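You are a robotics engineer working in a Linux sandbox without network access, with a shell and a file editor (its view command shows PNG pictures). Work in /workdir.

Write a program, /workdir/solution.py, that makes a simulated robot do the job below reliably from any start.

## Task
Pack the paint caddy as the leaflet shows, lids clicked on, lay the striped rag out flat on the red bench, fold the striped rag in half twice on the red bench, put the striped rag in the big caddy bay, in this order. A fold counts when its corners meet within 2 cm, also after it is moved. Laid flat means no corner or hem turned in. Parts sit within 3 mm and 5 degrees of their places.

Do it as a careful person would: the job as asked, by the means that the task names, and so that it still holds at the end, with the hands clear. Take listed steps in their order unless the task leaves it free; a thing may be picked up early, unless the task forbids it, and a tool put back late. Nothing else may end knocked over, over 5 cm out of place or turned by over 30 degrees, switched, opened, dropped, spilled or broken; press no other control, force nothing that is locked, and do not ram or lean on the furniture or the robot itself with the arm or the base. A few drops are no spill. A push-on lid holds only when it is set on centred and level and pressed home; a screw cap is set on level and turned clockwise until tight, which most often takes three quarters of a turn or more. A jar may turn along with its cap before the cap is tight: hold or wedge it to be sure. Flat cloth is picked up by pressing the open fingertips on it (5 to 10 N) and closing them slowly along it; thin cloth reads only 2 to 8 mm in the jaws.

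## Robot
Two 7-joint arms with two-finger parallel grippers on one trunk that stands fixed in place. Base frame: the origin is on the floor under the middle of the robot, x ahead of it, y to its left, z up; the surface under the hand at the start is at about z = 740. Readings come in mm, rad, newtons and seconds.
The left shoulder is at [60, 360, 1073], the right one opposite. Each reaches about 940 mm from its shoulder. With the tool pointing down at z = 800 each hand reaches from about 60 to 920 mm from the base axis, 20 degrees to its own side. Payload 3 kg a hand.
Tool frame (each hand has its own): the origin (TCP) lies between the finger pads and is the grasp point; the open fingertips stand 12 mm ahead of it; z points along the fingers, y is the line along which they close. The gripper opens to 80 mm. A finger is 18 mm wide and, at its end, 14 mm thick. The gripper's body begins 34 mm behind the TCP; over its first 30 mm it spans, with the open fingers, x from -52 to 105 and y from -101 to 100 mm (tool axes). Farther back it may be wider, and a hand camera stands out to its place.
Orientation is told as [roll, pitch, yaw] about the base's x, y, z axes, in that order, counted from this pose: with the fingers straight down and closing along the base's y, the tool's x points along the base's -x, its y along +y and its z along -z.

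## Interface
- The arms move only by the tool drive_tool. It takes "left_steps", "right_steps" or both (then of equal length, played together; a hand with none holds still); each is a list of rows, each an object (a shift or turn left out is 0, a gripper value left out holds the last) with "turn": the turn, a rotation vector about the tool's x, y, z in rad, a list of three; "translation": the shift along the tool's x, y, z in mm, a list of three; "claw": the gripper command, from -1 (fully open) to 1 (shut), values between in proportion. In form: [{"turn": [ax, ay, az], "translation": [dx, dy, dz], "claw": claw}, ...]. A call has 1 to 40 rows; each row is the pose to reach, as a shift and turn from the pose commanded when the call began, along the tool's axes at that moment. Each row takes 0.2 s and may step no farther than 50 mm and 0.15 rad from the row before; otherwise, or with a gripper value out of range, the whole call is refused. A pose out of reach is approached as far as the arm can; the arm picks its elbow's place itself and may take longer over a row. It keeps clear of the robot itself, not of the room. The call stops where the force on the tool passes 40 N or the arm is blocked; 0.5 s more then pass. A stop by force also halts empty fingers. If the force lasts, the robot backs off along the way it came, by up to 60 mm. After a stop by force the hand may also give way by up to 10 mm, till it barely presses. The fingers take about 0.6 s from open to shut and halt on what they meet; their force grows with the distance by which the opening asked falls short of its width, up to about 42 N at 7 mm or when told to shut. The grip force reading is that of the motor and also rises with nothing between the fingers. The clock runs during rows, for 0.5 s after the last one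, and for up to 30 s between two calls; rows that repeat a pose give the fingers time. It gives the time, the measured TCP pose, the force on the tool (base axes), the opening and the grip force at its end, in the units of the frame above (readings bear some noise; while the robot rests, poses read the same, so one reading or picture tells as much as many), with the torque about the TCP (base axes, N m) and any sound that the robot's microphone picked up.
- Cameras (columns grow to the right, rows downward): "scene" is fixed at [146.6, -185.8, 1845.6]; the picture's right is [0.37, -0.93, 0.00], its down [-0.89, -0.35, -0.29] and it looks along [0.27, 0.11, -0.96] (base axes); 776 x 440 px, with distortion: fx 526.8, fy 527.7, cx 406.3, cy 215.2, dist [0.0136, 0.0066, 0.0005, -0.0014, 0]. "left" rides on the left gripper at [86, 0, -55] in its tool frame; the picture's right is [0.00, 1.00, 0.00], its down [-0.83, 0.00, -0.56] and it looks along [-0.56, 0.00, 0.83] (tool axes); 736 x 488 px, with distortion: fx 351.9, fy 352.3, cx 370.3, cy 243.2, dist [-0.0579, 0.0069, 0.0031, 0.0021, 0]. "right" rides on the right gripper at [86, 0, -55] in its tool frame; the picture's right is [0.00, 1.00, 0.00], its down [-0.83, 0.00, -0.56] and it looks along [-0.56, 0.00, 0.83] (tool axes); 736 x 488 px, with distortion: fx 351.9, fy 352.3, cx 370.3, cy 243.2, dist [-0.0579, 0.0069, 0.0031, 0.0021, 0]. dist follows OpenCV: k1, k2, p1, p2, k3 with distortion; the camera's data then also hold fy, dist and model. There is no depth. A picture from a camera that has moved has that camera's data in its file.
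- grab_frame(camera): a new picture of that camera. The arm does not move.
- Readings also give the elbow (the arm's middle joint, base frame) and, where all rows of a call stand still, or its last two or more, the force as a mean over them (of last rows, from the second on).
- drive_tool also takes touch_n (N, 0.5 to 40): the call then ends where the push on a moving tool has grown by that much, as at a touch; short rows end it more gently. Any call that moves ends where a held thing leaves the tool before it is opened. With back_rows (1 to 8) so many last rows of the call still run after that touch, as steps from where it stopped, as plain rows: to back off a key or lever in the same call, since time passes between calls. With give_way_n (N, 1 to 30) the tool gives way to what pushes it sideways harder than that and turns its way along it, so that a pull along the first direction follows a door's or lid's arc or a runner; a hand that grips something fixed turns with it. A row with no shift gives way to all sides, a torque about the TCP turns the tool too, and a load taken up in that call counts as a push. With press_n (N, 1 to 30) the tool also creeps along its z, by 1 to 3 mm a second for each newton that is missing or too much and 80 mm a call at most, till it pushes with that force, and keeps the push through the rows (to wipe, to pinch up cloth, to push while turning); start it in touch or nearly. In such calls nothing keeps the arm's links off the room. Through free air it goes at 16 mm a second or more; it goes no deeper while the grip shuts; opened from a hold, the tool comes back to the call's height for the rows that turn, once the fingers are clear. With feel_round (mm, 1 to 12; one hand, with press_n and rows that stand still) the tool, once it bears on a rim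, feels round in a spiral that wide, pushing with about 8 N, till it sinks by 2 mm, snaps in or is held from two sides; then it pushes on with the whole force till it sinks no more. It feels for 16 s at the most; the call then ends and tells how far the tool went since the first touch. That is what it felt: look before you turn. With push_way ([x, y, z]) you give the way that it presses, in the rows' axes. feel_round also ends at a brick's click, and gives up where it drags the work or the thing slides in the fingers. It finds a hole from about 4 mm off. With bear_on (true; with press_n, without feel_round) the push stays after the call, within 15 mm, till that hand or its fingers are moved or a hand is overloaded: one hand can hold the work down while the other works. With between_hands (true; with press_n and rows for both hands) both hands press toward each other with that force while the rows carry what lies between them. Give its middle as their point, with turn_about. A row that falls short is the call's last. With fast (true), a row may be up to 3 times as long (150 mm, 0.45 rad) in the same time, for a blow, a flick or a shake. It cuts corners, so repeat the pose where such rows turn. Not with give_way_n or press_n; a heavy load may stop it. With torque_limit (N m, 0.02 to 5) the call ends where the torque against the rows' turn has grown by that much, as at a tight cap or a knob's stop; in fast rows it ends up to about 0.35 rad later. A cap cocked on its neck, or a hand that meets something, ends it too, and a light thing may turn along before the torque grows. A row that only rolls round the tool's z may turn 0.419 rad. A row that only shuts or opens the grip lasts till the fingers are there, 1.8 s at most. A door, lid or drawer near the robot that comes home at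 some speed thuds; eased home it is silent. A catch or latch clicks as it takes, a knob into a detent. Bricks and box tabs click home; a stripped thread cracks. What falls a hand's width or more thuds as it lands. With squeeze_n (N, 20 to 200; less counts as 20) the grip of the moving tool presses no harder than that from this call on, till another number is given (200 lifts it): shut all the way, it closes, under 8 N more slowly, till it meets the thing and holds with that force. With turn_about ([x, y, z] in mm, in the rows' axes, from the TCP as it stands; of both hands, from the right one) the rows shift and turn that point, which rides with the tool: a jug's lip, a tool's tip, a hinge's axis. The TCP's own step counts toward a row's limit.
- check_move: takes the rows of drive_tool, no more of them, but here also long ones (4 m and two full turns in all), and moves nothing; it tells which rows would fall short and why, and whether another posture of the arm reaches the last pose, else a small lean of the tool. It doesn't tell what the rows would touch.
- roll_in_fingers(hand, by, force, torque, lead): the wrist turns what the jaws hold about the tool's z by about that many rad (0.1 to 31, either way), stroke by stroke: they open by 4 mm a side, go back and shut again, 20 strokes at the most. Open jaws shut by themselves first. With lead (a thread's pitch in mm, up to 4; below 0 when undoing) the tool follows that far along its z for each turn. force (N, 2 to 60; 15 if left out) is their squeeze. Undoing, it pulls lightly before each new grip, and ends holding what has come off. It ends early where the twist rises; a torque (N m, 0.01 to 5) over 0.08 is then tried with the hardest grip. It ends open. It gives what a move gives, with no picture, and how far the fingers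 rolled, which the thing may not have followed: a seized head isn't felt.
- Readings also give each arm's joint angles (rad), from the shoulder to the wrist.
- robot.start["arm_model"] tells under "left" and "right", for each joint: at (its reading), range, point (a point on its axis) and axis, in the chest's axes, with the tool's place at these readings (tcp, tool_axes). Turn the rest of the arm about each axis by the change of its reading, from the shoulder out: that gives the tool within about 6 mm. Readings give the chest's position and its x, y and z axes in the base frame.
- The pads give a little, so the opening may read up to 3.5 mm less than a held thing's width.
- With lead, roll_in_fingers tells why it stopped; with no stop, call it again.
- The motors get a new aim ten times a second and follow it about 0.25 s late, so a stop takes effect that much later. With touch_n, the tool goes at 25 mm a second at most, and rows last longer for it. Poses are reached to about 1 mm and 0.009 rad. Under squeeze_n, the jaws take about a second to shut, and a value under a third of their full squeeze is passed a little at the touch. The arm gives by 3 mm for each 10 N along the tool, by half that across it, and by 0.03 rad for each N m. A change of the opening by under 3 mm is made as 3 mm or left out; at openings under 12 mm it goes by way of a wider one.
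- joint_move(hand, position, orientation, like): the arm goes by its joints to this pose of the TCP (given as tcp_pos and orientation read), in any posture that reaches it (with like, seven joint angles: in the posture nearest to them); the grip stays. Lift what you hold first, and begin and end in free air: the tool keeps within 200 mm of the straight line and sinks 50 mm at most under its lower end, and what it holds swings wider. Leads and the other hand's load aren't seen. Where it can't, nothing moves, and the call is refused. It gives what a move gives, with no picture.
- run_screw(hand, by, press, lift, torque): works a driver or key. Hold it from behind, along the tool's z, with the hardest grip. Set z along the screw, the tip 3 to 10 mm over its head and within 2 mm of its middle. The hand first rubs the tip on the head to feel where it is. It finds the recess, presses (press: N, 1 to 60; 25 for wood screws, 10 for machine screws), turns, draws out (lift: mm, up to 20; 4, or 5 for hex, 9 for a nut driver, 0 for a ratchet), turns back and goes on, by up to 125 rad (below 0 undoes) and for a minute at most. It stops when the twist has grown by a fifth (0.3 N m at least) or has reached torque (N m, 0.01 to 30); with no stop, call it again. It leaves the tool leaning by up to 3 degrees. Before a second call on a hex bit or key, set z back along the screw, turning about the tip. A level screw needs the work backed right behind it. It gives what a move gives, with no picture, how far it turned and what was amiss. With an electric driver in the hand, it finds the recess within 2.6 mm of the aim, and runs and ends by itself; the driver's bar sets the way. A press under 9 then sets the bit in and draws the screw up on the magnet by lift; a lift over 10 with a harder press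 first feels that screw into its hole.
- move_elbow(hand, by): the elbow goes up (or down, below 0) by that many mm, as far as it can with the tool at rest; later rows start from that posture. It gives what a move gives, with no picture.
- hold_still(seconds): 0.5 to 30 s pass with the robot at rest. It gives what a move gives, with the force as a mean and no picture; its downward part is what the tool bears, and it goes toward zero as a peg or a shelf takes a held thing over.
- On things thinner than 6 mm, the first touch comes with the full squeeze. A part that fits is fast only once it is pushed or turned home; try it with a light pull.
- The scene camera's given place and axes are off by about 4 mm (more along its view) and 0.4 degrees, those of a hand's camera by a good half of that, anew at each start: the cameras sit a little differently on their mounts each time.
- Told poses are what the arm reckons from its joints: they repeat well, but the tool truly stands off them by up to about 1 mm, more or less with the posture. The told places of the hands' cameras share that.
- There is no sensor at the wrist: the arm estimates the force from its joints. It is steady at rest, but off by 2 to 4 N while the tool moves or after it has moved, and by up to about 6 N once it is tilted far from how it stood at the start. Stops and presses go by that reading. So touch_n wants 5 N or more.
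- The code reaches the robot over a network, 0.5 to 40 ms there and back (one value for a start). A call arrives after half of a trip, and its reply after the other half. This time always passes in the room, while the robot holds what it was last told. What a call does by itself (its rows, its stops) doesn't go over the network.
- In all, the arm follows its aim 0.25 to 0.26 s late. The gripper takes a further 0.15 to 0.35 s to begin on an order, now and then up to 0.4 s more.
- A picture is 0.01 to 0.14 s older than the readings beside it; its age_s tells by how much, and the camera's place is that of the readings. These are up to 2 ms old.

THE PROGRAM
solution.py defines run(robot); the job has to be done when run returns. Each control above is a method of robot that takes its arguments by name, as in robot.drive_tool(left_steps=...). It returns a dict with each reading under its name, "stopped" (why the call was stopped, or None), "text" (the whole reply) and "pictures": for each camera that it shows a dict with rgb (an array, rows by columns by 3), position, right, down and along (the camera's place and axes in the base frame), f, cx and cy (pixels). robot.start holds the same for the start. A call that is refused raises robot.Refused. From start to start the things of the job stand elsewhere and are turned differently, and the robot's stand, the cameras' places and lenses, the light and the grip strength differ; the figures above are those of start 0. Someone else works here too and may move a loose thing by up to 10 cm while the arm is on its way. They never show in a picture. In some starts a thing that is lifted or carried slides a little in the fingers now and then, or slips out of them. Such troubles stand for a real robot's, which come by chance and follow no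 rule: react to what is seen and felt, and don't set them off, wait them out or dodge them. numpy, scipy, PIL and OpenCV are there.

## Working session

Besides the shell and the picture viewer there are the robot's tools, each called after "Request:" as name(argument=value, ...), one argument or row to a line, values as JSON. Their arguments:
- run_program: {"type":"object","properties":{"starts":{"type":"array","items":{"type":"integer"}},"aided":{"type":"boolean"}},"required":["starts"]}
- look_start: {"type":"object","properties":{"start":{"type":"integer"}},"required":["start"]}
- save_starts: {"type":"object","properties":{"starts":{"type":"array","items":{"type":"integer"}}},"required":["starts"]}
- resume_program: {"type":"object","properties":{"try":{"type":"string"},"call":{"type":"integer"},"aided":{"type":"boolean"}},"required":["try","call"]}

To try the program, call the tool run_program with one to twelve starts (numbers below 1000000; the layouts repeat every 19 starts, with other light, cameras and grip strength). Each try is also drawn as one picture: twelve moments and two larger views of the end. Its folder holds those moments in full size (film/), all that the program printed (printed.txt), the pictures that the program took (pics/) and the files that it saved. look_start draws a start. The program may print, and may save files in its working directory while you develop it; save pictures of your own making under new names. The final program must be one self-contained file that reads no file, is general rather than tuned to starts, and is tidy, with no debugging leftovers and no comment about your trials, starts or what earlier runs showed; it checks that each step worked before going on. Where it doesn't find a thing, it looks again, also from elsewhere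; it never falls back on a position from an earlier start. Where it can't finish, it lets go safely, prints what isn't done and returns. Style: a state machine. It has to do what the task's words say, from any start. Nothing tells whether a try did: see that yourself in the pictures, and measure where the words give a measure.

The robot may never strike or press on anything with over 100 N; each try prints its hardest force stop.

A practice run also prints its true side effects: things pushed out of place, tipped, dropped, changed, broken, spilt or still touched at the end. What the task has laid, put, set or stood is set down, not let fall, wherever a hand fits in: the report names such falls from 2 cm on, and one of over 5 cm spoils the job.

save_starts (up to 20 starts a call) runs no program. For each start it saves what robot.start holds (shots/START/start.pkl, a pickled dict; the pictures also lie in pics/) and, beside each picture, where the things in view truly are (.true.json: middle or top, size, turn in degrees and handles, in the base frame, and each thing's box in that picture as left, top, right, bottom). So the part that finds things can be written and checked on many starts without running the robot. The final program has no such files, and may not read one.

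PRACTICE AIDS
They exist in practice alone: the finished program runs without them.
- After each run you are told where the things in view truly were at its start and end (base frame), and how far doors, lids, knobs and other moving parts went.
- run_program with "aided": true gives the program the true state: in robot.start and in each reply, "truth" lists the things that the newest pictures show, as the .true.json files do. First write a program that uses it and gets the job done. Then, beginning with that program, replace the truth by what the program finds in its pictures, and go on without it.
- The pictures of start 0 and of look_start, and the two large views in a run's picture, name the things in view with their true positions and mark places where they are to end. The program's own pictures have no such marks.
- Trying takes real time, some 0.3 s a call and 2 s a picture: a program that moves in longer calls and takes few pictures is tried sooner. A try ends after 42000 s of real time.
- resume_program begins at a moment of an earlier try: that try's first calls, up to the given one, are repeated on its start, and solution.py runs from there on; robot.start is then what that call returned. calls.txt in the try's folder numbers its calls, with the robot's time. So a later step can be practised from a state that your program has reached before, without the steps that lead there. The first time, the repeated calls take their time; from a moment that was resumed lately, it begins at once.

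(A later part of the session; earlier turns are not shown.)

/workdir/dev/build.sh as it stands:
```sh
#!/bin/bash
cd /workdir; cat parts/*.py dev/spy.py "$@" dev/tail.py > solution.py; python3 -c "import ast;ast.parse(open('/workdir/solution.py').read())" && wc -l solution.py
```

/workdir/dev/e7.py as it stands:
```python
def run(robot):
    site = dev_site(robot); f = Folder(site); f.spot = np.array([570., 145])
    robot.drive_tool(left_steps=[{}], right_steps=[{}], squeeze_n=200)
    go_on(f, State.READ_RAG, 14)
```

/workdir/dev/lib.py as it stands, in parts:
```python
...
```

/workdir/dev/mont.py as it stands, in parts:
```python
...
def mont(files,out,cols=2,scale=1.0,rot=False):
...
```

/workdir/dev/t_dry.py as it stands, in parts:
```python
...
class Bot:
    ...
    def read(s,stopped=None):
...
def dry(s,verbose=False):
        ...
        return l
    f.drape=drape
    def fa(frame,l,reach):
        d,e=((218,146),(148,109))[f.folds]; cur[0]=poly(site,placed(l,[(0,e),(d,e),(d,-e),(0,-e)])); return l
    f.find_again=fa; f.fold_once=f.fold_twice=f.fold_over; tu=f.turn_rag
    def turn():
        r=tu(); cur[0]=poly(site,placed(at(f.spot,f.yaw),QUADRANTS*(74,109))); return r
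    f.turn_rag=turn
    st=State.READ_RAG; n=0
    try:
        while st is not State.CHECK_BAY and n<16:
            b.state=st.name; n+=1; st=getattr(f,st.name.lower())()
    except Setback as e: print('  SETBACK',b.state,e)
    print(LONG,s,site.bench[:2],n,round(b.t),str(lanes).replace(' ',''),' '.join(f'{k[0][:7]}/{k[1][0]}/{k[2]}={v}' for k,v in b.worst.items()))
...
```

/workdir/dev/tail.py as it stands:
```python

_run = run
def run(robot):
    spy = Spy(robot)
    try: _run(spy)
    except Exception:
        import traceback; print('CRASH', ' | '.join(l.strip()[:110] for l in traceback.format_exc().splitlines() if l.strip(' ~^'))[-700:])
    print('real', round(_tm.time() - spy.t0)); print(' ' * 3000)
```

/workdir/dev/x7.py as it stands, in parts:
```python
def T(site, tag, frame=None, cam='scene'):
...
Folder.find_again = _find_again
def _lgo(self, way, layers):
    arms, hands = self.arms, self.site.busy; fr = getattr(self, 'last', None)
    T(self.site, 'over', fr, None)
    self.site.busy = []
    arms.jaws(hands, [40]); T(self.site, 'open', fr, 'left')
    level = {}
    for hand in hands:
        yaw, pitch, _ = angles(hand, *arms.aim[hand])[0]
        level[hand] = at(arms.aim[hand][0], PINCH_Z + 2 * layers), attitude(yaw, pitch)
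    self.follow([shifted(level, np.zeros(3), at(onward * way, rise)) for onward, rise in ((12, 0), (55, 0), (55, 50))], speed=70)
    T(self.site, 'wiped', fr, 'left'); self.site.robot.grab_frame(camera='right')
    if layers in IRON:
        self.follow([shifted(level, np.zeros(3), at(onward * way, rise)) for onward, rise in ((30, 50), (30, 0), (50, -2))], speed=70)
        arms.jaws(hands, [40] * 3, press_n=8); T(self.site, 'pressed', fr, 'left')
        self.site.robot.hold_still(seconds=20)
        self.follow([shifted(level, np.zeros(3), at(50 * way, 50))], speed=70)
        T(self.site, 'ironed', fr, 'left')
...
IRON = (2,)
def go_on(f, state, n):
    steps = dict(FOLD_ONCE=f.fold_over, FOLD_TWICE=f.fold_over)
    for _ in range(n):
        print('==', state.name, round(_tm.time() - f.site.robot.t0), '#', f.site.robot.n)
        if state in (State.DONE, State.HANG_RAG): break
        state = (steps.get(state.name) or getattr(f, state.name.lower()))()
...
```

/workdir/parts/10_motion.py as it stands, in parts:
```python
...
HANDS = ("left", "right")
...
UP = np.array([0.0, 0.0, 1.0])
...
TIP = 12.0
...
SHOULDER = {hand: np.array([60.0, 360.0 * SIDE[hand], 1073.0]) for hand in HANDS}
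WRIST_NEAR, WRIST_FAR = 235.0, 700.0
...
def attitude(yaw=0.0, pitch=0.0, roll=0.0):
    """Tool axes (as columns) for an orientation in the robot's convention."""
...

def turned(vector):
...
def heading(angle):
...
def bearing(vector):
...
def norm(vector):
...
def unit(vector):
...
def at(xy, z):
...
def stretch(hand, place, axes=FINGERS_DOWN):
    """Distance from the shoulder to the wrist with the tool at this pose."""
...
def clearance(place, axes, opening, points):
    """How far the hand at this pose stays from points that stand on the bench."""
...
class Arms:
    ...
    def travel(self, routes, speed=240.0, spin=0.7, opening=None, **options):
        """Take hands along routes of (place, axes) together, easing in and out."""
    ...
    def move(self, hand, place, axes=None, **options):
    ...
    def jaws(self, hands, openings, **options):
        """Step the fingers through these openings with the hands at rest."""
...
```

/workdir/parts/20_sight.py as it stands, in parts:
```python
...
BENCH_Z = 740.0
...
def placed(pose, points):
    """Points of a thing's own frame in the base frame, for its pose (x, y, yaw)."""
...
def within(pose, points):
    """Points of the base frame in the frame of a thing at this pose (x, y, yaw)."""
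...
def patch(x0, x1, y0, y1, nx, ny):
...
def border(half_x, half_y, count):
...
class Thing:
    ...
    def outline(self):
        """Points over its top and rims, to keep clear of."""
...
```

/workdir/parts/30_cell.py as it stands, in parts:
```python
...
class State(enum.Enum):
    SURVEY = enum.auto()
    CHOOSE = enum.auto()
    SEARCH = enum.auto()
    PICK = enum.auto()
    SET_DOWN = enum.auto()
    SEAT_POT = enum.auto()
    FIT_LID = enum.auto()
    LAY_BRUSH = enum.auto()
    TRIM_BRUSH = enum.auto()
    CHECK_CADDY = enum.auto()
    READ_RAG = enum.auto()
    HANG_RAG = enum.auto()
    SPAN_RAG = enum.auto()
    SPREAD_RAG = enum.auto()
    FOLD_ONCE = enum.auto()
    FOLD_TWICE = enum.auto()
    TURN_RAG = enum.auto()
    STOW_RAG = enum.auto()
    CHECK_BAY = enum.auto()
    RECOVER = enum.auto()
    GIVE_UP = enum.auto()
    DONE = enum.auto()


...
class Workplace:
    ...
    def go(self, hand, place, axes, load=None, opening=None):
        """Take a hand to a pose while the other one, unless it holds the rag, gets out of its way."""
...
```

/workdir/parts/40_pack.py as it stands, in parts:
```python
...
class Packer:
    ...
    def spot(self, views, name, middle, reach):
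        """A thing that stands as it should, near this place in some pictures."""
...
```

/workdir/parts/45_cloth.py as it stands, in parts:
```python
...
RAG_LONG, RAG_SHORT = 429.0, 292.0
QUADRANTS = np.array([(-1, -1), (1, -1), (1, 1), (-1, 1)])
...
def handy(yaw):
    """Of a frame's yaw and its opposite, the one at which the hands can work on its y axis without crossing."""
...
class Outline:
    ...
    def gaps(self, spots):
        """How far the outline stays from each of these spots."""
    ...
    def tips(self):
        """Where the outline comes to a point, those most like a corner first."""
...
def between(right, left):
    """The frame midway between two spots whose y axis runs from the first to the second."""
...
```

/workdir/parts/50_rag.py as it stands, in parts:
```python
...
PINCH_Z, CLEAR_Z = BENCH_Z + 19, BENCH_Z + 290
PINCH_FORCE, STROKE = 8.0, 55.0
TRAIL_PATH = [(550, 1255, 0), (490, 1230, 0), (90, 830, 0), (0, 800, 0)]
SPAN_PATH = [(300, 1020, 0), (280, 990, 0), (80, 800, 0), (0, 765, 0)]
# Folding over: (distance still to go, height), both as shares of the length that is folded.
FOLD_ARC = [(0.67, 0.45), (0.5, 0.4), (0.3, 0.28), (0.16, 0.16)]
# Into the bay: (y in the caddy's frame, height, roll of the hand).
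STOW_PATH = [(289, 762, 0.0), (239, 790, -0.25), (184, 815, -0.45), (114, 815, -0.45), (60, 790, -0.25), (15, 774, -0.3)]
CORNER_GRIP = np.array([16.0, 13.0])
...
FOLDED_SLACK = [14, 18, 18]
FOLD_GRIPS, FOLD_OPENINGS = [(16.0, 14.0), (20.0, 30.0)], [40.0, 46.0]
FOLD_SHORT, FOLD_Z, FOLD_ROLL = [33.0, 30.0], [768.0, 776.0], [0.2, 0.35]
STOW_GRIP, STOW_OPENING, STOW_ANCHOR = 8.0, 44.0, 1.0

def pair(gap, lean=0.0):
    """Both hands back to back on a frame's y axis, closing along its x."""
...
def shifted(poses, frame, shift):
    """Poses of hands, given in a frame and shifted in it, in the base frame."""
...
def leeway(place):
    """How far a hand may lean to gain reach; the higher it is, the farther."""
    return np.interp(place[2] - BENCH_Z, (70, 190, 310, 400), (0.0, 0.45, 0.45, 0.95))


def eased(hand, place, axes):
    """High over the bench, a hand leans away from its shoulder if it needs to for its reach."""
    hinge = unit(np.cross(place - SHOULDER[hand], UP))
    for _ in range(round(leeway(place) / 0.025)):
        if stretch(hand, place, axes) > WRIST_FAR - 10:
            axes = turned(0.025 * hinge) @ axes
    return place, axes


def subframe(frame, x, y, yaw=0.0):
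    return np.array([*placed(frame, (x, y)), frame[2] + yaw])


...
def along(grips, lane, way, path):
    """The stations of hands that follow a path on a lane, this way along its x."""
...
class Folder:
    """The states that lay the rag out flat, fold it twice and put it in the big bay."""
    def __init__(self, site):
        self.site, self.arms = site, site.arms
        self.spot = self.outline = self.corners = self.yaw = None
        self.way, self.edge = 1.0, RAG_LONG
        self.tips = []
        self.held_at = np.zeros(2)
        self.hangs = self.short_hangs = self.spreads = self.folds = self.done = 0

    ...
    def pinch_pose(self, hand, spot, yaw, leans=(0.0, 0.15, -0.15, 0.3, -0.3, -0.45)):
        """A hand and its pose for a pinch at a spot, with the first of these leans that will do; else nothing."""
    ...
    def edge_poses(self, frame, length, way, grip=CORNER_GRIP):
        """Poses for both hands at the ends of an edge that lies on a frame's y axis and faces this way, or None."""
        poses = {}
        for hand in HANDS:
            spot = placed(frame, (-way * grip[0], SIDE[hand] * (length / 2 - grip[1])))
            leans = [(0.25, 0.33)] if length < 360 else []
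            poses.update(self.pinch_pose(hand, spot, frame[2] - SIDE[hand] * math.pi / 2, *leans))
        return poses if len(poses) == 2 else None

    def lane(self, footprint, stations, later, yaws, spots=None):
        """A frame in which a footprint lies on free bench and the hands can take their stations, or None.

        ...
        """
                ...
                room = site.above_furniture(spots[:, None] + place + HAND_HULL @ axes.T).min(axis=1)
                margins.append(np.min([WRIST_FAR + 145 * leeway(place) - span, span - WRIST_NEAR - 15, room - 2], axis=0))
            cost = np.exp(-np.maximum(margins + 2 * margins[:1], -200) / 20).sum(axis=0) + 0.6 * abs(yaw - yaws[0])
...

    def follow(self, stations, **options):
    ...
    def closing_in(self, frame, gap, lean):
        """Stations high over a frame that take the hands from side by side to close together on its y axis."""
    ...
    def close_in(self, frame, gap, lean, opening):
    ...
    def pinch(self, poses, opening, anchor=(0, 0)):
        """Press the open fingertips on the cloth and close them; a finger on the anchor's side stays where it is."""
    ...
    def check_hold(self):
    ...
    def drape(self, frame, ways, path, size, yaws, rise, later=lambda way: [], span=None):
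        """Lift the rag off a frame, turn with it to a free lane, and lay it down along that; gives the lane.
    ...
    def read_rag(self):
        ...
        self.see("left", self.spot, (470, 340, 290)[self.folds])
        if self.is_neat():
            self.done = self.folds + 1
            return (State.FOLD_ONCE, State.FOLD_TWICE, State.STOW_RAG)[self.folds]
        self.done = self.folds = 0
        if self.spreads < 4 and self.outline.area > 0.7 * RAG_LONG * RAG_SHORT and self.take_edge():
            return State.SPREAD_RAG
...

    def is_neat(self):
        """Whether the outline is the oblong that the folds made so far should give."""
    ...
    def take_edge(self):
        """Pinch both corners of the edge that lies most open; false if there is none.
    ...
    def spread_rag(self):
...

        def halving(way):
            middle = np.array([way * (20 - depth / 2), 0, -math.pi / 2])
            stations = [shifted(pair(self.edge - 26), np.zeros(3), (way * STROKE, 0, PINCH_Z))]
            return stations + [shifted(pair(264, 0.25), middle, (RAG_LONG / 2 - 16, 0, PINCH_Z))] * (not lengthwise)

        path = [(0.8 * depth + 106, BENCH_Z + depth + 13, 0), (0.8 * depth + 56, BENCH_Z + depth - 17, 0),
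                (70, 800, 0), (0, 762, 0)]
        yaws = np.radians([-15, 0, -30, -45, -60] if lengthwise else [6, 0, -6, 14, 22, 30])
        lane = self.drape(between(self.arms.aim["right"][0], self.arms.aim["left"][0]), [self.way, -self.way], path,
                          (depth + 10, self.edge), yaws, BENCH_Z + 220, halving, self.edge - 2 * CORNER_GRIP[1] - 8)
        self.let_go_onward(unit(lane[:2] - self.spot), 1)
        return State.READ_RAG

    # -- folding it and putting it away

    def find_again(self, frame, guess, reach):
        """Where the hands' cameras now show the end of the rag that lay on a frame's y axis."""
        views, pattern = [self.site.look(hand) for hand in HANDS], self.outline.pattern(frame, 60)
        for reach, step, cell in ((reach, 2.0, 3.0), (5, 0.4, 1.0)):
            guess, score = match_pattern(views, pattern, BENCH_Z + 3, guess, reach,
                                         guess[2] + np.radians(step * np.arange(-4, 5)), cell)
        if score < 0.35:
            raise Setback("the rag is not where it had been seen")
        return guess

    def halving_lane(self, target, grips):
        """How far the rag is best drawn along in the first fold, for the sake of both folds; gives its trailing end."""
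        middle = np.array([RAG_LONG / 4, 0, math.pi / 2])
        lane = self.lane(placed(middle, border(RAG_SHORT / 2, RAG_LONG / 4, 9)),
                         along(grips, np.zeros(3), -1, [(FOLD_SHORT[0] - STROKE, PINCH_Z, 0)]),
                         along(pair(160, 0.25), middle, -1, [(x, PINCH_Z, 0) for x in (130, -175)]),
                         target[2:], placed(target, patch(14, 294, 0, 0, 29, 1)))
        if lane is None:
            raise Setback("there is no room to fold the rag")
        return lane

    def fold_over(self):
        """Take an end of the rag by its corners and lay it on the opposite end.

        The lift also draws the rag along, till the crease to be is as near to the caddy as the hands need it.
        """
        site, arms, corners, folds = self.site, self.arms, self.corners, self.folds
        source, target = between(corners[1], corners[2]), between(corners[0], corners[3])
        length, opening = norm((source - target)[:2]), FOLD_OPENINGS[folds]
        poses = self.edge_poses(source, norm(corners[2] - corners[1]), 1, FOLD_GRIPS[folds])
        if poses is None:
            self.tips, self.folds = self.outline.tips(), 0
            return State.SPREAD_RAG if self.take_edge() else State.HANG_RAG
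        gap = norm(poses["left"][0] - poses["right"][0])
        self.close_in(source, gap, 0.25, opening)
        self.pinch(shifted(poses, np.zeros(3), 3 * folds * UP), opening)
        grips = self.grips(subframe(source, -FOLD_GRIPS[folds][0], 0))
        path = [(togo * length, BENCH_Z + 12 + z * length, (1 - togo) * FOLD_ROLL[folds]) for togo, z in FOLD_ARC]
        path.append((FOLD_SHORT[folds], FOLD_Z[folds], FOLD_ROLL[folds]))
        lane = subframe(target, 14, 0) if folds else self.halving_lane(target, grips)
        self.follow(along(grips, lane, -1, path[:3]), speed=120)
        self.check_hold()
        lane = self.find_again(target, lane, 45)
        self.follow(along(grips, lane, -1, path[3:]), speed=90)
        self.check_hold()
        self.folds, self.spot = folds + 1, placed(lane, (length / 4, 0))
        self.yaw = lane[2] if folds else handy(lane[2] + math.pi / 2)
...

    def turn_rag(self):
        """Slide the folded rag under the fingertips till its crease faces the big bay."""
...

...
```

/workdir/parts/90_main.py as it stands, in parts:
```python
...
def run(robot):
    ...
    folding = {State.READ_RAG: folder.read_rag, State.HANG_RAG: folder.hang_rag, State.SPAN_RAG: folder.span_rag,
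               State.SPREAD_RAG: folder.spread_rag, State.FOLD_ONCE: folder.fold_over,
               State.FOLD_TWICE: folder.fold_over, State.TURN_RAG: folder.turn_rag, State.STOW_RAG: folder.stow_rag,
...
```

View /workdir/view/a.png

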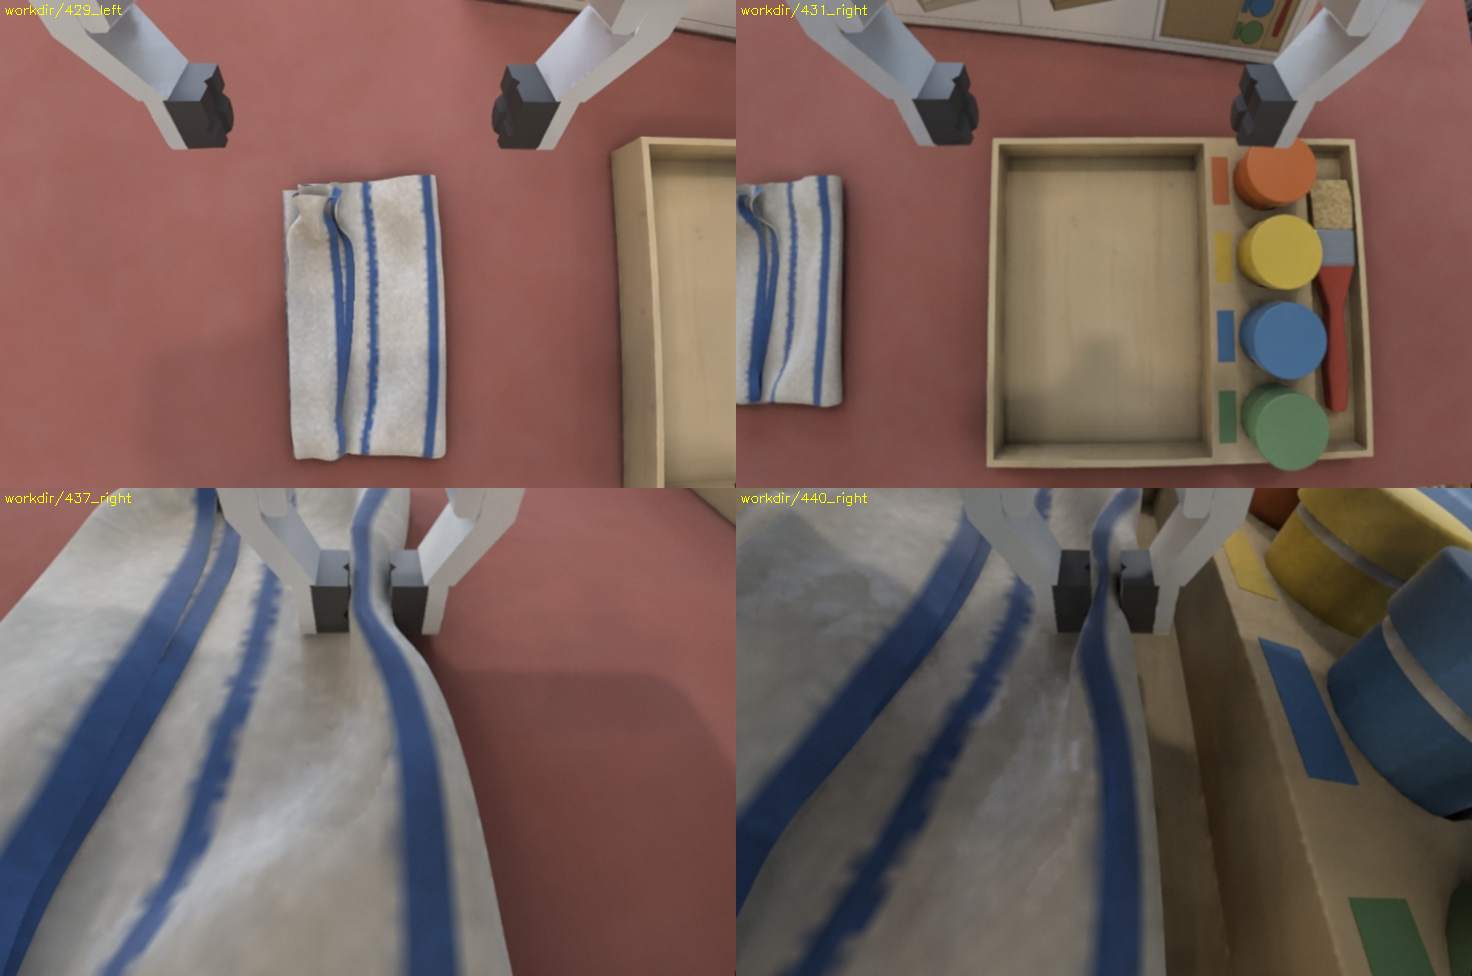

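```bash
cd /workdir && python3 - <<'E'
s=open('parts/50_rag.py').read()
def rep(a,b):
    global s
    assert s.count(a)==1,(s.count(a),a)
    s=s.replace(a,b)
def cut(a,b,new):
    global s
    i=s.index(a); j=s.index(b,i); s=s[:i]+new+s[j:]
rep("PINCH_FORCE, STROKE = 8.0, 55.0\n","PINCH_FORCE, HEM_OPENING, HEM_HELD = 8.0, 40.0, 22.0\n")
cut("# Folding over:","# Into the bay",'''# The cloth keeps a sharp bend, so the hands let a hem go while they still hold it up, rolled in line with it.
HEM_Z, HEM_ROLL = BENCH_Z + 56, 0.6
# Folding over: (angle of the flap, share of its length from the crease to the fingertips, roll of the hands).
FOLD_ARC = [(1.05, 0.97, 0.0), (1.57, 0.85, 0.0), (2.1, 0.82, 0.0), (2.45, 0.88, 0.35)]
''')
cut("FOLD_GRIPS, FOLD_OPENINGS","STOW_GRIP,",'''FOLD_GRIPS, FOLD_SHORT = [(16.0, 14.0), (16.0, 26.0)], [31.0, 21.0]
''')
rep("(70, 190, 310, 400), (0.0, 0.45, 0.45, 0.95)","(30, 55, 190, 310, 400), (0.0, 0.3, 0.45, 0.45, 0.95)")
rep('''            leans = [(0.25, 0.33)] if length < 360 else []
''','''            leans = [] if length > 360 else [(0.2, 0.1, 0.0) if length > 260 and hand == "left" else (0.27, 0.35)]
''')
rep('''        self.held_at = np.zeros(2)
''','''        self.held_at, self.smoothed = np.zeros(2), False
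''')
rep('''        if self.is_neat():
            self.done = self.folds + 1''','''        neat, nearly_open = self.is_neat(), self.outline.area > 0.7 * RAG_LONG * RAG_SHORT
        if nearly_open and not self.smoothed and 8 < self.outline.gaps(self.corners).max() < 45:
            return State.SMOOTH_RAG
        if neat:
            self.done = self.folds + 1''')
rep("if self.spreads < 4 and self.outline.area > 0.7 * RAG_LONG * RAG_SHORT and","if self.spreads < 4 and nearly_open and")
cut('''        def halving(way):''','''    # -- folding it''','''        def halving(way):
            middle = np.array([way * (20 - depth / 2), 0, -math.pi / 2])
            return [] if lengthwise else [shifted(pair(264, 0.1), middle, (RAG_LONG / 2 - 16, 0, PINCH_Z))]

        path = [(0.8 * depth + 106, BENCH_Z + depth + 13, 0), (0.8 * depth + 56, BENCH_Z + depth - 17, 0),
                (90, HEM_Z + 20, 0.3), (10, HEM_Z, HEM_ROLL)]
        yaws = np.radians([-15, 0, -30, -45, -60] if lengthwise else [0, 6, -6, 14, 22, 30])
        lane = self.drape(between(self.arms.aim["right"][0], self.arms.aim["left"][0]), [self.way, -self.way], path,
                          (depth + 10, self.edge), yaws, BENCH_Z + 220, halving, self.edge - 2 * CORNER_GRIP[1] - 8)
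        self.let_hem_go(unit(lane[:2] - self.spot))
        self.smoothed = False
        return State.READ_RAG

    def let_hem_go(self, way):
        """Open the fingers and draw them from under the hem in this direction, so that it sinks."""
        poses = {hand: self.arms.aim[hand] for hand in self.site.busy}
        self.site.busy = []
        self.arms.jaws(list(poses), [HEM_OPENING])
        self.follow([shifted(poses, np.zeros(3), at(onward * way, rise)) for onward, rise in ((30, 5), (36, 60))], speed=70)

    def smooth_rag(self):
        """Stroke each corner that stands up or is turned over outward, and press it down."""
        arms, corners = self.arms, self.corners
        self.smoothed = True
        for k in np.flatnonzero(self.outline.gaps(corners) > 8):
            outward = heading(bearing(corners[1] - corners[0]) + bearing(QUADRANTS[k]))
            choices = (self.pinch_pose(hand, corners[k] - 13 * outward, yaw) for hand in HANDS for yaw in (0.0, -0.8, 0.8))
            for hand, (place, axes) in next(filter(None, choices), {}).items():
                start = place + at(-75 * outward, 4)
                self.site.go(hand, start + 50 * UP, axes, opening=0)
                arms.travel({hand: [(start, axes), (place + 4 * UP, axes), (place - 3 * UP, axes)]}, speed=70)
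                arms.jaws([hand], [0] * 3, press_n=5)
                arms.move(hand, place + 60 * UP)
        return State.READ_RAG

''')
cut("    def halving_lane","    def turn_rag",'''    def halving_lane(self, target, grips):
        """How far the rag is best drawn along in the first fold, for the sake of both folds; gives its trailing end."""
        middle = np.array([RAG_LONG / 4, 0, math.pi / 2])
        lane = self.lane(placed(middle, border(RAG_SHORT / 2, RAG_LONG / 4, 9)),
                         along(grips, np.zeros(3), -1, [(0, HEM_Z, HEM_ROLL)]),
                         along(pair(165, 0.27), middle, -1, [(130, PINCH_Z, 0), (-150, HEM_Z, HEM_ROLL)]),
                         target[2:], placed(target, patch(0, 280, 0, 0, 29, 1)))
        return target if lane is None else lane

    def fold_over(self):
        """Take an end of the rag by its corners and lay it on the opposite end."""
        arms, corners, folds = self.arms, self.corners, self.folds
        source, target = between(corners[1], corners[2]), between(corners[0], corners[3])
        poses = self.edge_poses(source, norm(corners[2] - corners[1]), 1, FOLD_GRIPS[folds])
        if poses is None:
            self.tips, self.folds = self.outline.tips(), 0
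            return State.SPREAD_RAG if self.take_edge() else State.HANG_RAG
        gap, half = norm(poses["left"][0] - poses["right"][0]), norm((source - target)[:2]) / 2
        self.close_in(source, gap, 0.25, HEM_OPENING)
        self.pinch(shifted(poses, np.zeros(3), 2 * folds * UP), HEM_OPENING, -heading(source[2]))
        grips = self.grips(subframe(source, within(source, arms.aim["left"][0] / 2 + arms.aim["right"][0] / 2)[0], 0))
        path = [(*(share * (half - HEM_HELD) * heading(angle) + (half, BENCH_Z + TIP)), roll)
                for angle, share, roll in FOLD_ARC] + [(FOLD_SHORT[folds], HEM_Z, HEM_ROLL)]
        lane = target if folds else self.halving_lane(target, grips)
        self.follow(along(grips, target, -1, path[:1]) + along(grips, lane, -1, path[:3]), speed=120)
        self.check_hold()
        lane = self.find_again(target, lane, 45)
        self.follow(along(grips, lane, -1, path[3:]), speed=90)
        self.check_hold()
        self.folds, self.spot = folds + 1, placed(lane, (half / 2, 0))
        self.yaw = lane[2] if folds else handy(lane[2] + math.pi / 2)
        self.let_hem_go(-heading(lane[2]))
        self.follow(self.closing_in(subframe(lane, 40, 0), gap, 0.25)[::-1])
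        return State.READ_RAG

''')
open('parts/50_rag.py','w').write(s)
s=open('parts/30_cell.py').read()
rep("    FOLD_ONCE = enum.auto()\n","    SMOOTH_RAG = enum.auto()\n    FOLD_ONCE = enum.auto()\n")
open('parts/30_cell.py','w').write(s)
s=open('parts/90_main.py').read()
rep("State.SPREAD_RAG: folder.spread_rag, State.FOLD_ONCE","State.SPREAD_RAG: folder.spread_rag, State.SMOOTH_RAG: folder.smooth_rag, State.FOLD_ONCE")
open('parts/90_main.py','w').write(s)
s=open('dev/x7.py').read()
cut("def _lgo","def go_on",'''_lh = Folder.let_hem_go
def _lgo(self, way):
    fr = getattr(self, 'last', None)
    T(self.site, 'over', fr, None)
    if fr is not None: print('RAG hands', [(within(fr, self.arms.place(h)) - (0, 0, 740)).round().tolist() for h in HANDS])
    _lh(self, way)
    T(self.site, 'gone', fr, 'left'); self.site.robot.grab_frame(camera='right')
Folder.let_hem_go = _lgo
''')
open('dev/x7.py','w').write(s)
E
sed -i 's/State.READ_RAG, 14/State.READ_RAG, 18/' dev/e7.py
cd dev; (K="((1,1),)" python3 t_dry.py 0 2 5 7 8 13 15 17 > /tmp/a.txt & K="((1,-1),)" python3 t_dry.py 0 2 5 7 8 13 15 17 > /tmp/b.txt; wait; cat /tmp/a.txt /tmp/b.txt)
```

```text
1 0 [570. -75.] 13 166 [[25,615,-6,-1]] SPREAD_/l/near=5 READ_RA/l/near=4 FOLD_TW/l/near=35
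1 2 [620.  25.] 13 165 [[-75,605,-6,-1]] SPREAD_/l/near=1 READ_RA/l/near=2 FOLD_TW/l/near=95
1 5 [720. -25.] 13 164 [[145,475,-6,1]] FOLD_TW/l/near=11
1 7 [720.  25.] 13 164 [[135,435,-6,1]] FOLD_TW/l/near=28
1 8 [770.  75.] 13 166 [[-135,445,-6,-1]] 
1 13 [720.  75.] 16 229 [[135,425,-6,1],[135,425,-6,1]] 
1 15 [770.  75.] 13 166 [[-135,445,-6,-1]] 
1 17 [720. -25.] 13 165 [[135,525,-6,1]] FOLD_TW/l/near=28
1 0 [570. -75.] 13 166 [[245,595,-6,1]] FOLD_TW/l/near=53
1 2 [620.  25.] 13 165 [[155,565,-6,1]] FOLD_TW/l/near=110
1 5 [720. -25.] 13 165 [[-105,525,-6,-1]] FOLD_TW/l/near=12
1 7 [720.  25.] 13 165 [[-115,505,-6,-1]] FOLD_TW/l/near=11
1 8 [770.  75.] 13 166 [[-135,445,-6,-1]] 
1 13 [720.  75.] 16 246 [[-105,455,-6,-1],[-105,455,-6,-1]] 
1 15 [770.  75.] 13 166 [[-135,445,-6,-1]] 
1 17 [720. -25.] 13 166 [[-115,575,-6,-1]] FOLD_TW/l/near=19
```

```bash
cd /workdir && cat > dev/ed.py <<'E'
class Ed:
    def __init__(s,f): s.f='/workdir/'+f; s.s=open(s.f).read()
    def rep(s,a,b):
        assert s.s.count(a)==1,(s.s.count(a),a)
        s.s=s.s.replace(a,b); return s
    def cut(s,a,b,new):
        i=s.s.index(a); j=s.s.index(b,i) if b else len(s.s); s.s=s.s[:i]+new+s.s[j:]; return s
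    def save(s): open(s.f,'w').write(s.s)
E
cd dev; python3 - <<'E'
from ed import *
e=Ed('parts/50_rag.py')
e.cut('def eased','def subframe','''def eased(hand, place, axes):
    """Above the bench, a hand leans away from its shoulder, or toward it, if it needs to for its reach."""
    hinge = unit(np.cross(place - SHOULDER[hand], UP))
    for _ in range(round(leeway(place) / 0.025)):
        span = stretch(hand, place, axes)
        axes = turned(0.025 * np.sign(span - np.clip(span, WRIST_NEAR + 10, WRIST_FAR - 10)) * hinge) @ axes
    return place, axes


''')
e.rep("margins.append(np.min([WRIST_FAR + 145 * leeway(place) - span, span - WRIST_NEAR - 15, room - 2], axis=0))",
"reach = np.minimum(WRIST_FAR - 4 - span, span - WRIST_NEAR - 15) + 145 * leeway(place)\n                margins.append(np.minimum(reach, room - 2))")
e.cut("        def halving(way):","        path = [(0.8",'''        def folding(way):
            middle = np.array([way * (20 - depth / 2), 0, 0])
            return [] if lengthwise else (along(pair(264, 0.1), middle - UP * math.pi / 2, -1, [(200, PINCH_Z, 0)])
                                          + along(pair(165, 0.27), middle - (0, 50, 0), -1, [(-160, HEM_Z, HEM_ROLL)]))

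''')
e.rep("BENCH_Z + 220, halving,","BENCH_Z + 220, folding,")
e.save()
E
cat >> t_dry.py <<'E'
E
python3 - <<'E'
from ed import *
e=Ed('dev/t_dry.py')
e.rep("    st=State.READ_RAG; n=0\n","""    pp=f.pinch_pose
    def pinch_pose(hand,spot,yaw,*a):
        r=pp(hand,spot,yaw,*a)
        if not r: print('  nopinch',b.state,hand,spot.round(),[(l,round(stretch(hand,at(spot,PINCH_Z),attitude(yaw,-l))),round(clearance(at(spot,PINCH_Z),attitude(yaw,-l),46,b.obs))) for l in (a[0] if a else (0,))])
        return r
    f.pinch_pose=pinch_pose
    st=State.READ_RAG; n=0
""").save()
E
(K="((1,1),)" python3 t_dry.py 0 2 5 7 8 13 15 17 > /tmp/a.txt & K="((1,-1),)" python3 t_dry.py 0 2 5 7 8 13 15 17 > /tmp/b.txt; wait; cat /tmp/a.txt /tmp/b.txt)
```

```text
1 0 [570. -75.] 13 166 [[25,605,-6,-1]] FOLD_TW/l/near=4
  nopinch FOLD_TWICE right [658.  42.] [(0.27, 612, -1), (0.35, 606, -7)]
  nopinch FOLD_TWICE right [656.  29.] [(0.27, 605, -7), (0.35, 598, -9)]
  nopinch FOLD_TWICE right [658.  42.] [(0.27, 612, -1), (0.35, 606, -7)]
  nopinch FOLD_TWICE right [656.  29.] [(0.27, 605, -7), (0.35, 598, -9)]
1 2 [620.  25.] 16 247 [[-35,565,-6,-1],[-35,565,-6,-1]] 
1 5 [720. -25.] 13 164 [[135,475,-6,1]] 
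1 7 [720.  25.] 13 164 [[135,425,-6,1]] 
1 8 [770.  75.] 13 166 [[-135,445,-6,-1]] 
  nopinch FOLD_ONCE left [685.  15.] [(0.2, 672, 0), (0.1, 653, 0), (0.0, 635, 0)]
  nopinch FOLD_ONCE right [460. 441.] [(0.27, 799, 348), (0.35, 796, 348)]
  nopinch FOLD_ONCE left [686.  15.] [(0.2, 673, 0), (0.1, 654, 0), (0.0, 635, 0)]
  nopinch FOLD_ONCE left [685.  15.] [(0.2, 672, 0), (0.1, 653, 0), (0.0, 635, 0)]
  nopinch FOLD_ONCE right [460. 441.] [(0.27, 799, 348), (0.35, 796, 348)]
  nopinch FOLD_ONCE left [686.  15.] [(0.2, 673, 0), (0.1, 654, 0), (0.0, 635, 0)]
  nopinch FOLD_ONCE left [685.  15.] [(0.2, 672, 0), (0.1, 653, 0), (0.0, 635, 0)]
  nopinch FOLD_ONCE right [460. 441.] [(0.27, 799, 348), (0.35, 796, 348)]
  nopinch FOLD_ONCE left [686.  15.] [(0.2, 673, 0), (0.1, 654, 0), (0.0, 635, 0)]
  nopinch FOLD_ONCE left [685.  15.] [(0.2, 672, 0), (0.1, 653, 0), (0.0, 635, 0)]
  nopinch FOLD_ONCE right [460. 441.] [(0.27, 799, 348), (0.35, 796, 348)]
  nopinch FOLD_ONCE left [686.  15.] [(0.2, 673, 0), (0.1, 654, 0), (0.0, 635, 0)]
1 13 [720.  75.] 16 182 [[135,415,-6,1],[135,415,-6,1],[135,415,-6,1],[135,415,-6,1],[135,415,-6,1]] 
1 15 [770.  75.] 13 166 [[-135,445,-6,-1]] 
1 17 [720. -25.] 13 165 [[135,515,-6,1]] SPREAD_/r/hit=0
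1 0 [570. -75.] 13 166 [[255,585,-6,1]] SPREAD_/r/hit=7 FOLD_TW/l/near=26
1 2 [620.  25.] 13 165 [[175,505,-6,1]] SPREAD_/r/hit=14 FOLD_TW/l/near=10
1 5 [720. -25.] 13 165 [[-105,525,-6,-1]] 
  nopinch FOLD_TWICE right [684. -18.] [(0.27, 607, -2), (0.35, 601, -11)]
  nopinch FOLD_TWICE right [422.  -3.] [(0.27, 403, -15), (0.35, 396, -17)]
  nopinch FOLD_TWICE right [682. -31.] [(0.27, 600, 0), (0.35, 595, -3)]
  nopinch FOLD_TWICE right [684. -18.] [(0.27, 607, -2), (0.35, 601, -11)]
  nopinch FOLD_TWICE right [422.  -3.] [(0.27, 403, -15), (0.35, 396, -17)]
  nopinch FOLD_TWICE right [682. -31.] [(0.27, 600, 0), (0.35, 595, -3)]
1 7 [720.  25.] 16 246 [[-115,455,-6,-1],[-115,455,-6,-1]] 
1 8 [770.  75.] 13 166 [[-135,445,-6,-1]] 
  nopinch FOLD_TWICE right [694.  22.] [(0.27, 633, -10), (0.35, 627, -11)]
  nopinch FOLD_TWICE right [430.  37.] [(0.27, 434, -15), (0.35, 427, -24)]
  nopinch FOLD_TWICE left [696.  11.] [(0.2, 683, -4), (0.1, 664, -4), (0.0, 646, -4)]
  nopinch FOLD_TWICE right [692.   9.] [(0.27, 626, -8), (0.35, 620, -10)]
  nopinch FOLD_TWICE right [694.  22.] [(0.27, 633, -10), (0.35, 627, -11)]
  nopinch FOLD_TWICE right [430.  37.] [(0.27, 434, -15), (0.35, 427, -24)]
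  nopinch FOLD_TWICE left [696.  11.] [(0.2, 683, -4), (0.1, 664, -4), (0.0, 646, -4)]
  nopinch FOLD_TWICE right [692.   9.] [(0.27, 626, -8), (0.35, 620, -10)]
1 13 [720.  75.] 16 246 [[-105,455,-6,-1],[-105,455,-6,-1]] 
1 15 [770.  75.] 13 166 [[-135,445,-6,-1]] 
1 17 [720. -25.] 13 166 [[-105,565,-6,-1]] 
```

```bash
cd /workdir && dev/build.sh dev/e6.py dev/site.py.txt dev/x7.py dev/e7.py
```

```text
2424 solution.py
```

Request:
resume_program(
  try="026_start43",
  call=286,
  aided=true,
)

```text
start 43: the program ran to its end; ended at 546 s after 86 calls; force stops 0; side effects: none; picture: runs/028_start43/film.png
truly, at the start (base frame, mm): green sample pot middle [407.0, 326.0, 771.0], turned -139.0 degrees; blue sample pot middle [515.0, 496.0, 771.0], turned -39.0 degrees; yellow sample pot middle [701.0, 390.0, 771.0], turned -10.0 degrees; orange sample pot middle [664.0, 276.0, 771.0], turned -111.0 degrees; sash brush middle [525.0, -55.0, 748.0], turned 75.0 degrees; green pot lid middle [538.0, 240.0, 747.0], turned -62.0 degrees; blue pot lid middle [489.0, 83.0, 747.0], turned 46.0 degrees; yellow pot lid middle [531.0, 371.0, 747.0], turned -18.0 degrees; orange pot lid middle [428.0, 213.0, 747.0], turned -63.0 degrees; striped rag middle [681.0, 96.0, 756.0], its own corners [[561.0, 106.0, 741.0], [643.0, 159.0, 742.0], [836.0, 137.0, 741.0], [728.0, 19.0, 777.0]], 23% lying open; red bench top [720.0, -25.0, 740.0], turned -90.0 degrees; big caddy bay top [565.0, -231.0, 746.0], turned -90.0 degrees; paint caddy middle [565.0, -300.0, 758.0], turned -90.0 degrees; leaflet middle [921.0, -229.0, 873.0], turned -97.0 degrees
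truly, at the end (base frame, mm): green sample pot middle [464.0, -373.0, 777.0], turned -142.0 degrees; blue sample pot middle [532.0, -373.0, 777.0], turned -37.0 degrees; yellow sample pot middle [600.0, -374.0, 777.0], turned -11.0 degrees; orange sample pot middle [668.0, -374.0, 777.0], turned -158.0 degrees; sash brush middle [565.0, -438.0, 768.0], turned -90.0 degrees; green pot lid middle [464.0, -373.0, 806.0], turned -75.0 degrees; blue pot lid middle [532.0, -373.0, 806.0], turned 48.0 degrees; yellow pot lid middle [600.0, -374.0, 806.0], turned -18.0 degrees; orange pot lid middle [668.0, -374.0, 806.0], turned -62.0 degrees; striped rag middle [509.0, 148.0, 749.0], its own corners [[544.0, 164.0, 743.0], [494.0, 225.0, 747.0], [441.0, 258.0, 741.0], [460.0, 245.0, 747.0]], 25% lying open; red bench top [720.0, -25.0, 740.0], turned -90.0 degrees; big caddy bay top [565.0, -230.0, 746.0], turned -90.0 degrees
```

```bash
cd /workdir && grep -E "^(==|RAG|QUAD|TRUE|CRASH|real|Setback)" runs/028_start43/printed.txt | cut -c1-220; ls runs/028_start43/pics | grep png | tr '\n' ' '
```

```text
== READ_RAG 5 # 2
QUAD 0 False [[432.0, 436.0], [293.0, 288.0]] [4.0, 1.0, 27.0, 6.0] 0.992
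== SMOOTH_RAG 9 # 4
== READ_RAG 50 # 8
QUAD 0 False [[431.0, 437.0], [293.0, 288.0]] [3.0, 1.0, 28.0, 6.0] 0.993
== SPREAD_RAG 207 # 17
RAG over [[669, -36, 62], [442, 17, 18], [449, 414, 1], [703, 391, 46]] 0.89 62.0 w [2.4, 2.4] # 26
RAG gone [[695, -44, 6], [442, 16, 18], [450, 414, 1], [730, 385, 16]] 0.97 18.0 w [40.5, 40.5] # 29
== READ_RAG 435 # 30
QUAD 0 False [[433.0, 435.0], [295.0, 290.0]] [5.0, 27.0, 3.0, 4.0] 0.998
== SMOOTH_RAG 447 # 32
== READ_RAG 497 # 36
QUAD 0 True [[434.0, 435.0], [295.0, 290.0]] [5.0, 4.0, 3.0, 5.0] 1.005
TRUE 0 [[695, -44, 746], [414, -9, 762], [450, 414, 741], [730, 385, 756]] xy 519 3d 519 0.97 762.0
== FOLD_ONCE 507 # 38
RAG refound [7.0, 26.0, 0.0]
RAG mid [[161, 134, 144], [163, -126, 149], [1, -141, 1], [3, 137, 16]] 0.53 149.0 w [2.4, 1.8] # 51
RAG over [[30, 139, 51], [30, -122, 60], [1, -141, 1], [4, 140, 16]] 0.47 60.0 w [2.4, 1.8] # 54
RAG hands [[29.0, 132.0, 52.0], [32.0, -132.0, 55.0]]
RAG gone [[65, 126, 40], [29, -86, 23], [1, -141, 1], [4, 145, 15]] 0.48 40.0 w [40.5, 39.9] # 57
== READ_RAG 745 # 59
QUAD 1 False [[301.0, 300.0], [213.0, 202.0]] [1.0, 3.0, 13.0, 2.0] 0.955
TRUE 1 [[701, 170, 780], [494, 228, 763], [442, 262, 741], [726, 229, 755]] xy 286 3d 286 0.48 780.0
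== FOLD_TWICE 769 # 65
RAG refound [1.0, -5.0, 0.8]
RAG mid [[113, 21, 3], [55, 74, 21], [-3, 99, 1], [95, 99, 103]] 0.27 103.0 w [1.8, 2.7] # 78
RAG over [[113, 20, 3], [54, 74, 21], [-3, 99, 1], [18, 95, 55]] 0.24 65.0 w [1.8, 2.7] # 81
RAG hands [[19.0, 80.0, 54.0], [22.0, -77.0, 56.0]]
RAG gone [[113, 21, 3], [55, 74, 7], [-3, 99, 1], [18, 89, 7]] 0.25 39.0 w [39.9, 39.9] # 84
CRASH n | try: _run(spy) | File "solution.py", line 2416, in run | go_on(f, State.READ_RAG, 18) | File "solution.py", line 2410, in go_on | state = (steps.get(state.name) or getattr(f, state.name.lower()))() | File "solu
real 959
327_left.png 331_left.png 337_left.png 344_left.png 345_right.png 347_left.png 348_right.png 353_left.png 354_right.png 357_left.png 358_right.png 360_left.png 367_left.png 374_left.png 375_right.png 378_left.png 379_right.png 380_left.png 381_right.png 383_left.png 384_right.png 387_left.png 388_right.png 391_left.png 393_left.png 395_left.png 403_left.png 404_right.png 406_left.png 407_right.png 408_left.png 409_right.png 411_left.png 412_right.png 415_left.png 416_right.png 
```

```bash
cd /workdir && cat > dev/pm.sh <<'E'
#!/bin/bash
# pm.sh RUN out cols scale n1 n2 ...
cd /workdir; r=$1; o=$2; c=$3; s=$4; shift 4; f=""; for n in "$@"; do f="$f $(ls runs/$r/pics/$(printf %03d $n)_*.png)"; done; python3 dev/mont.py view/$o.png $c $s r $f
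E
chmod +x dev/pm.sh; dev/pm.sh 028_start43 a 3 0.7 353 354 367 374 375 378 383 384 387 388 391 409; tail -5 runs/028_start43/printed.txt | cut -c1-900
```

```text
  #85 pic right
  #86 t=546.5 r=4.2 L8 [452.9, 238.6, 941.1] o[0.126, -0.232, -1.757] F[1.5, -1.3, 0.3] w39.9 R8 [422.0, 81.2, 915.9] o[-0.42, -0.244, 1.527] F[-0.2, -1.0, 0.6] w39.9  ['right hand out of reach, approached as far as the arm can: row 3 (row 3: joint 3, 5 at its end (1 is at the shoulder); short by 25.0 mm and 0.087 rad)']
CRASH n | try: _run(spy) | File "solution.py", line 2416, in run | go_on(f, State.READ_RAG, 18) | File "solution.py", line 2410, in go_on | state = (steps.get(state.name) or getattr(f, state.name.lower()))() | File "solution.py", line 2188, in fold_over | self.follow(self.closing_in(subframe(lane, 40, 0), gap, 0.25)[::-1]) | File "solution.py", line 1846, in follow | return self.arms.travel({hand: [eased(hand, *poses[hand]) for poses in stations] | for hand in stations[0]}, **options) | File "solution.py", line 207, in travel | return self.play(rows, **options) | File "solution.py", line 158, in play | raise Setback("a hand fell short of its aim") | <run_path>.Setback: a hand fell short of its aim
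real 959
                                                                                                                                                                                                                                                                                                                                                                                                                                                                                                                                                                                                                                                                                                                                                                                                                                                                                                                                    
```

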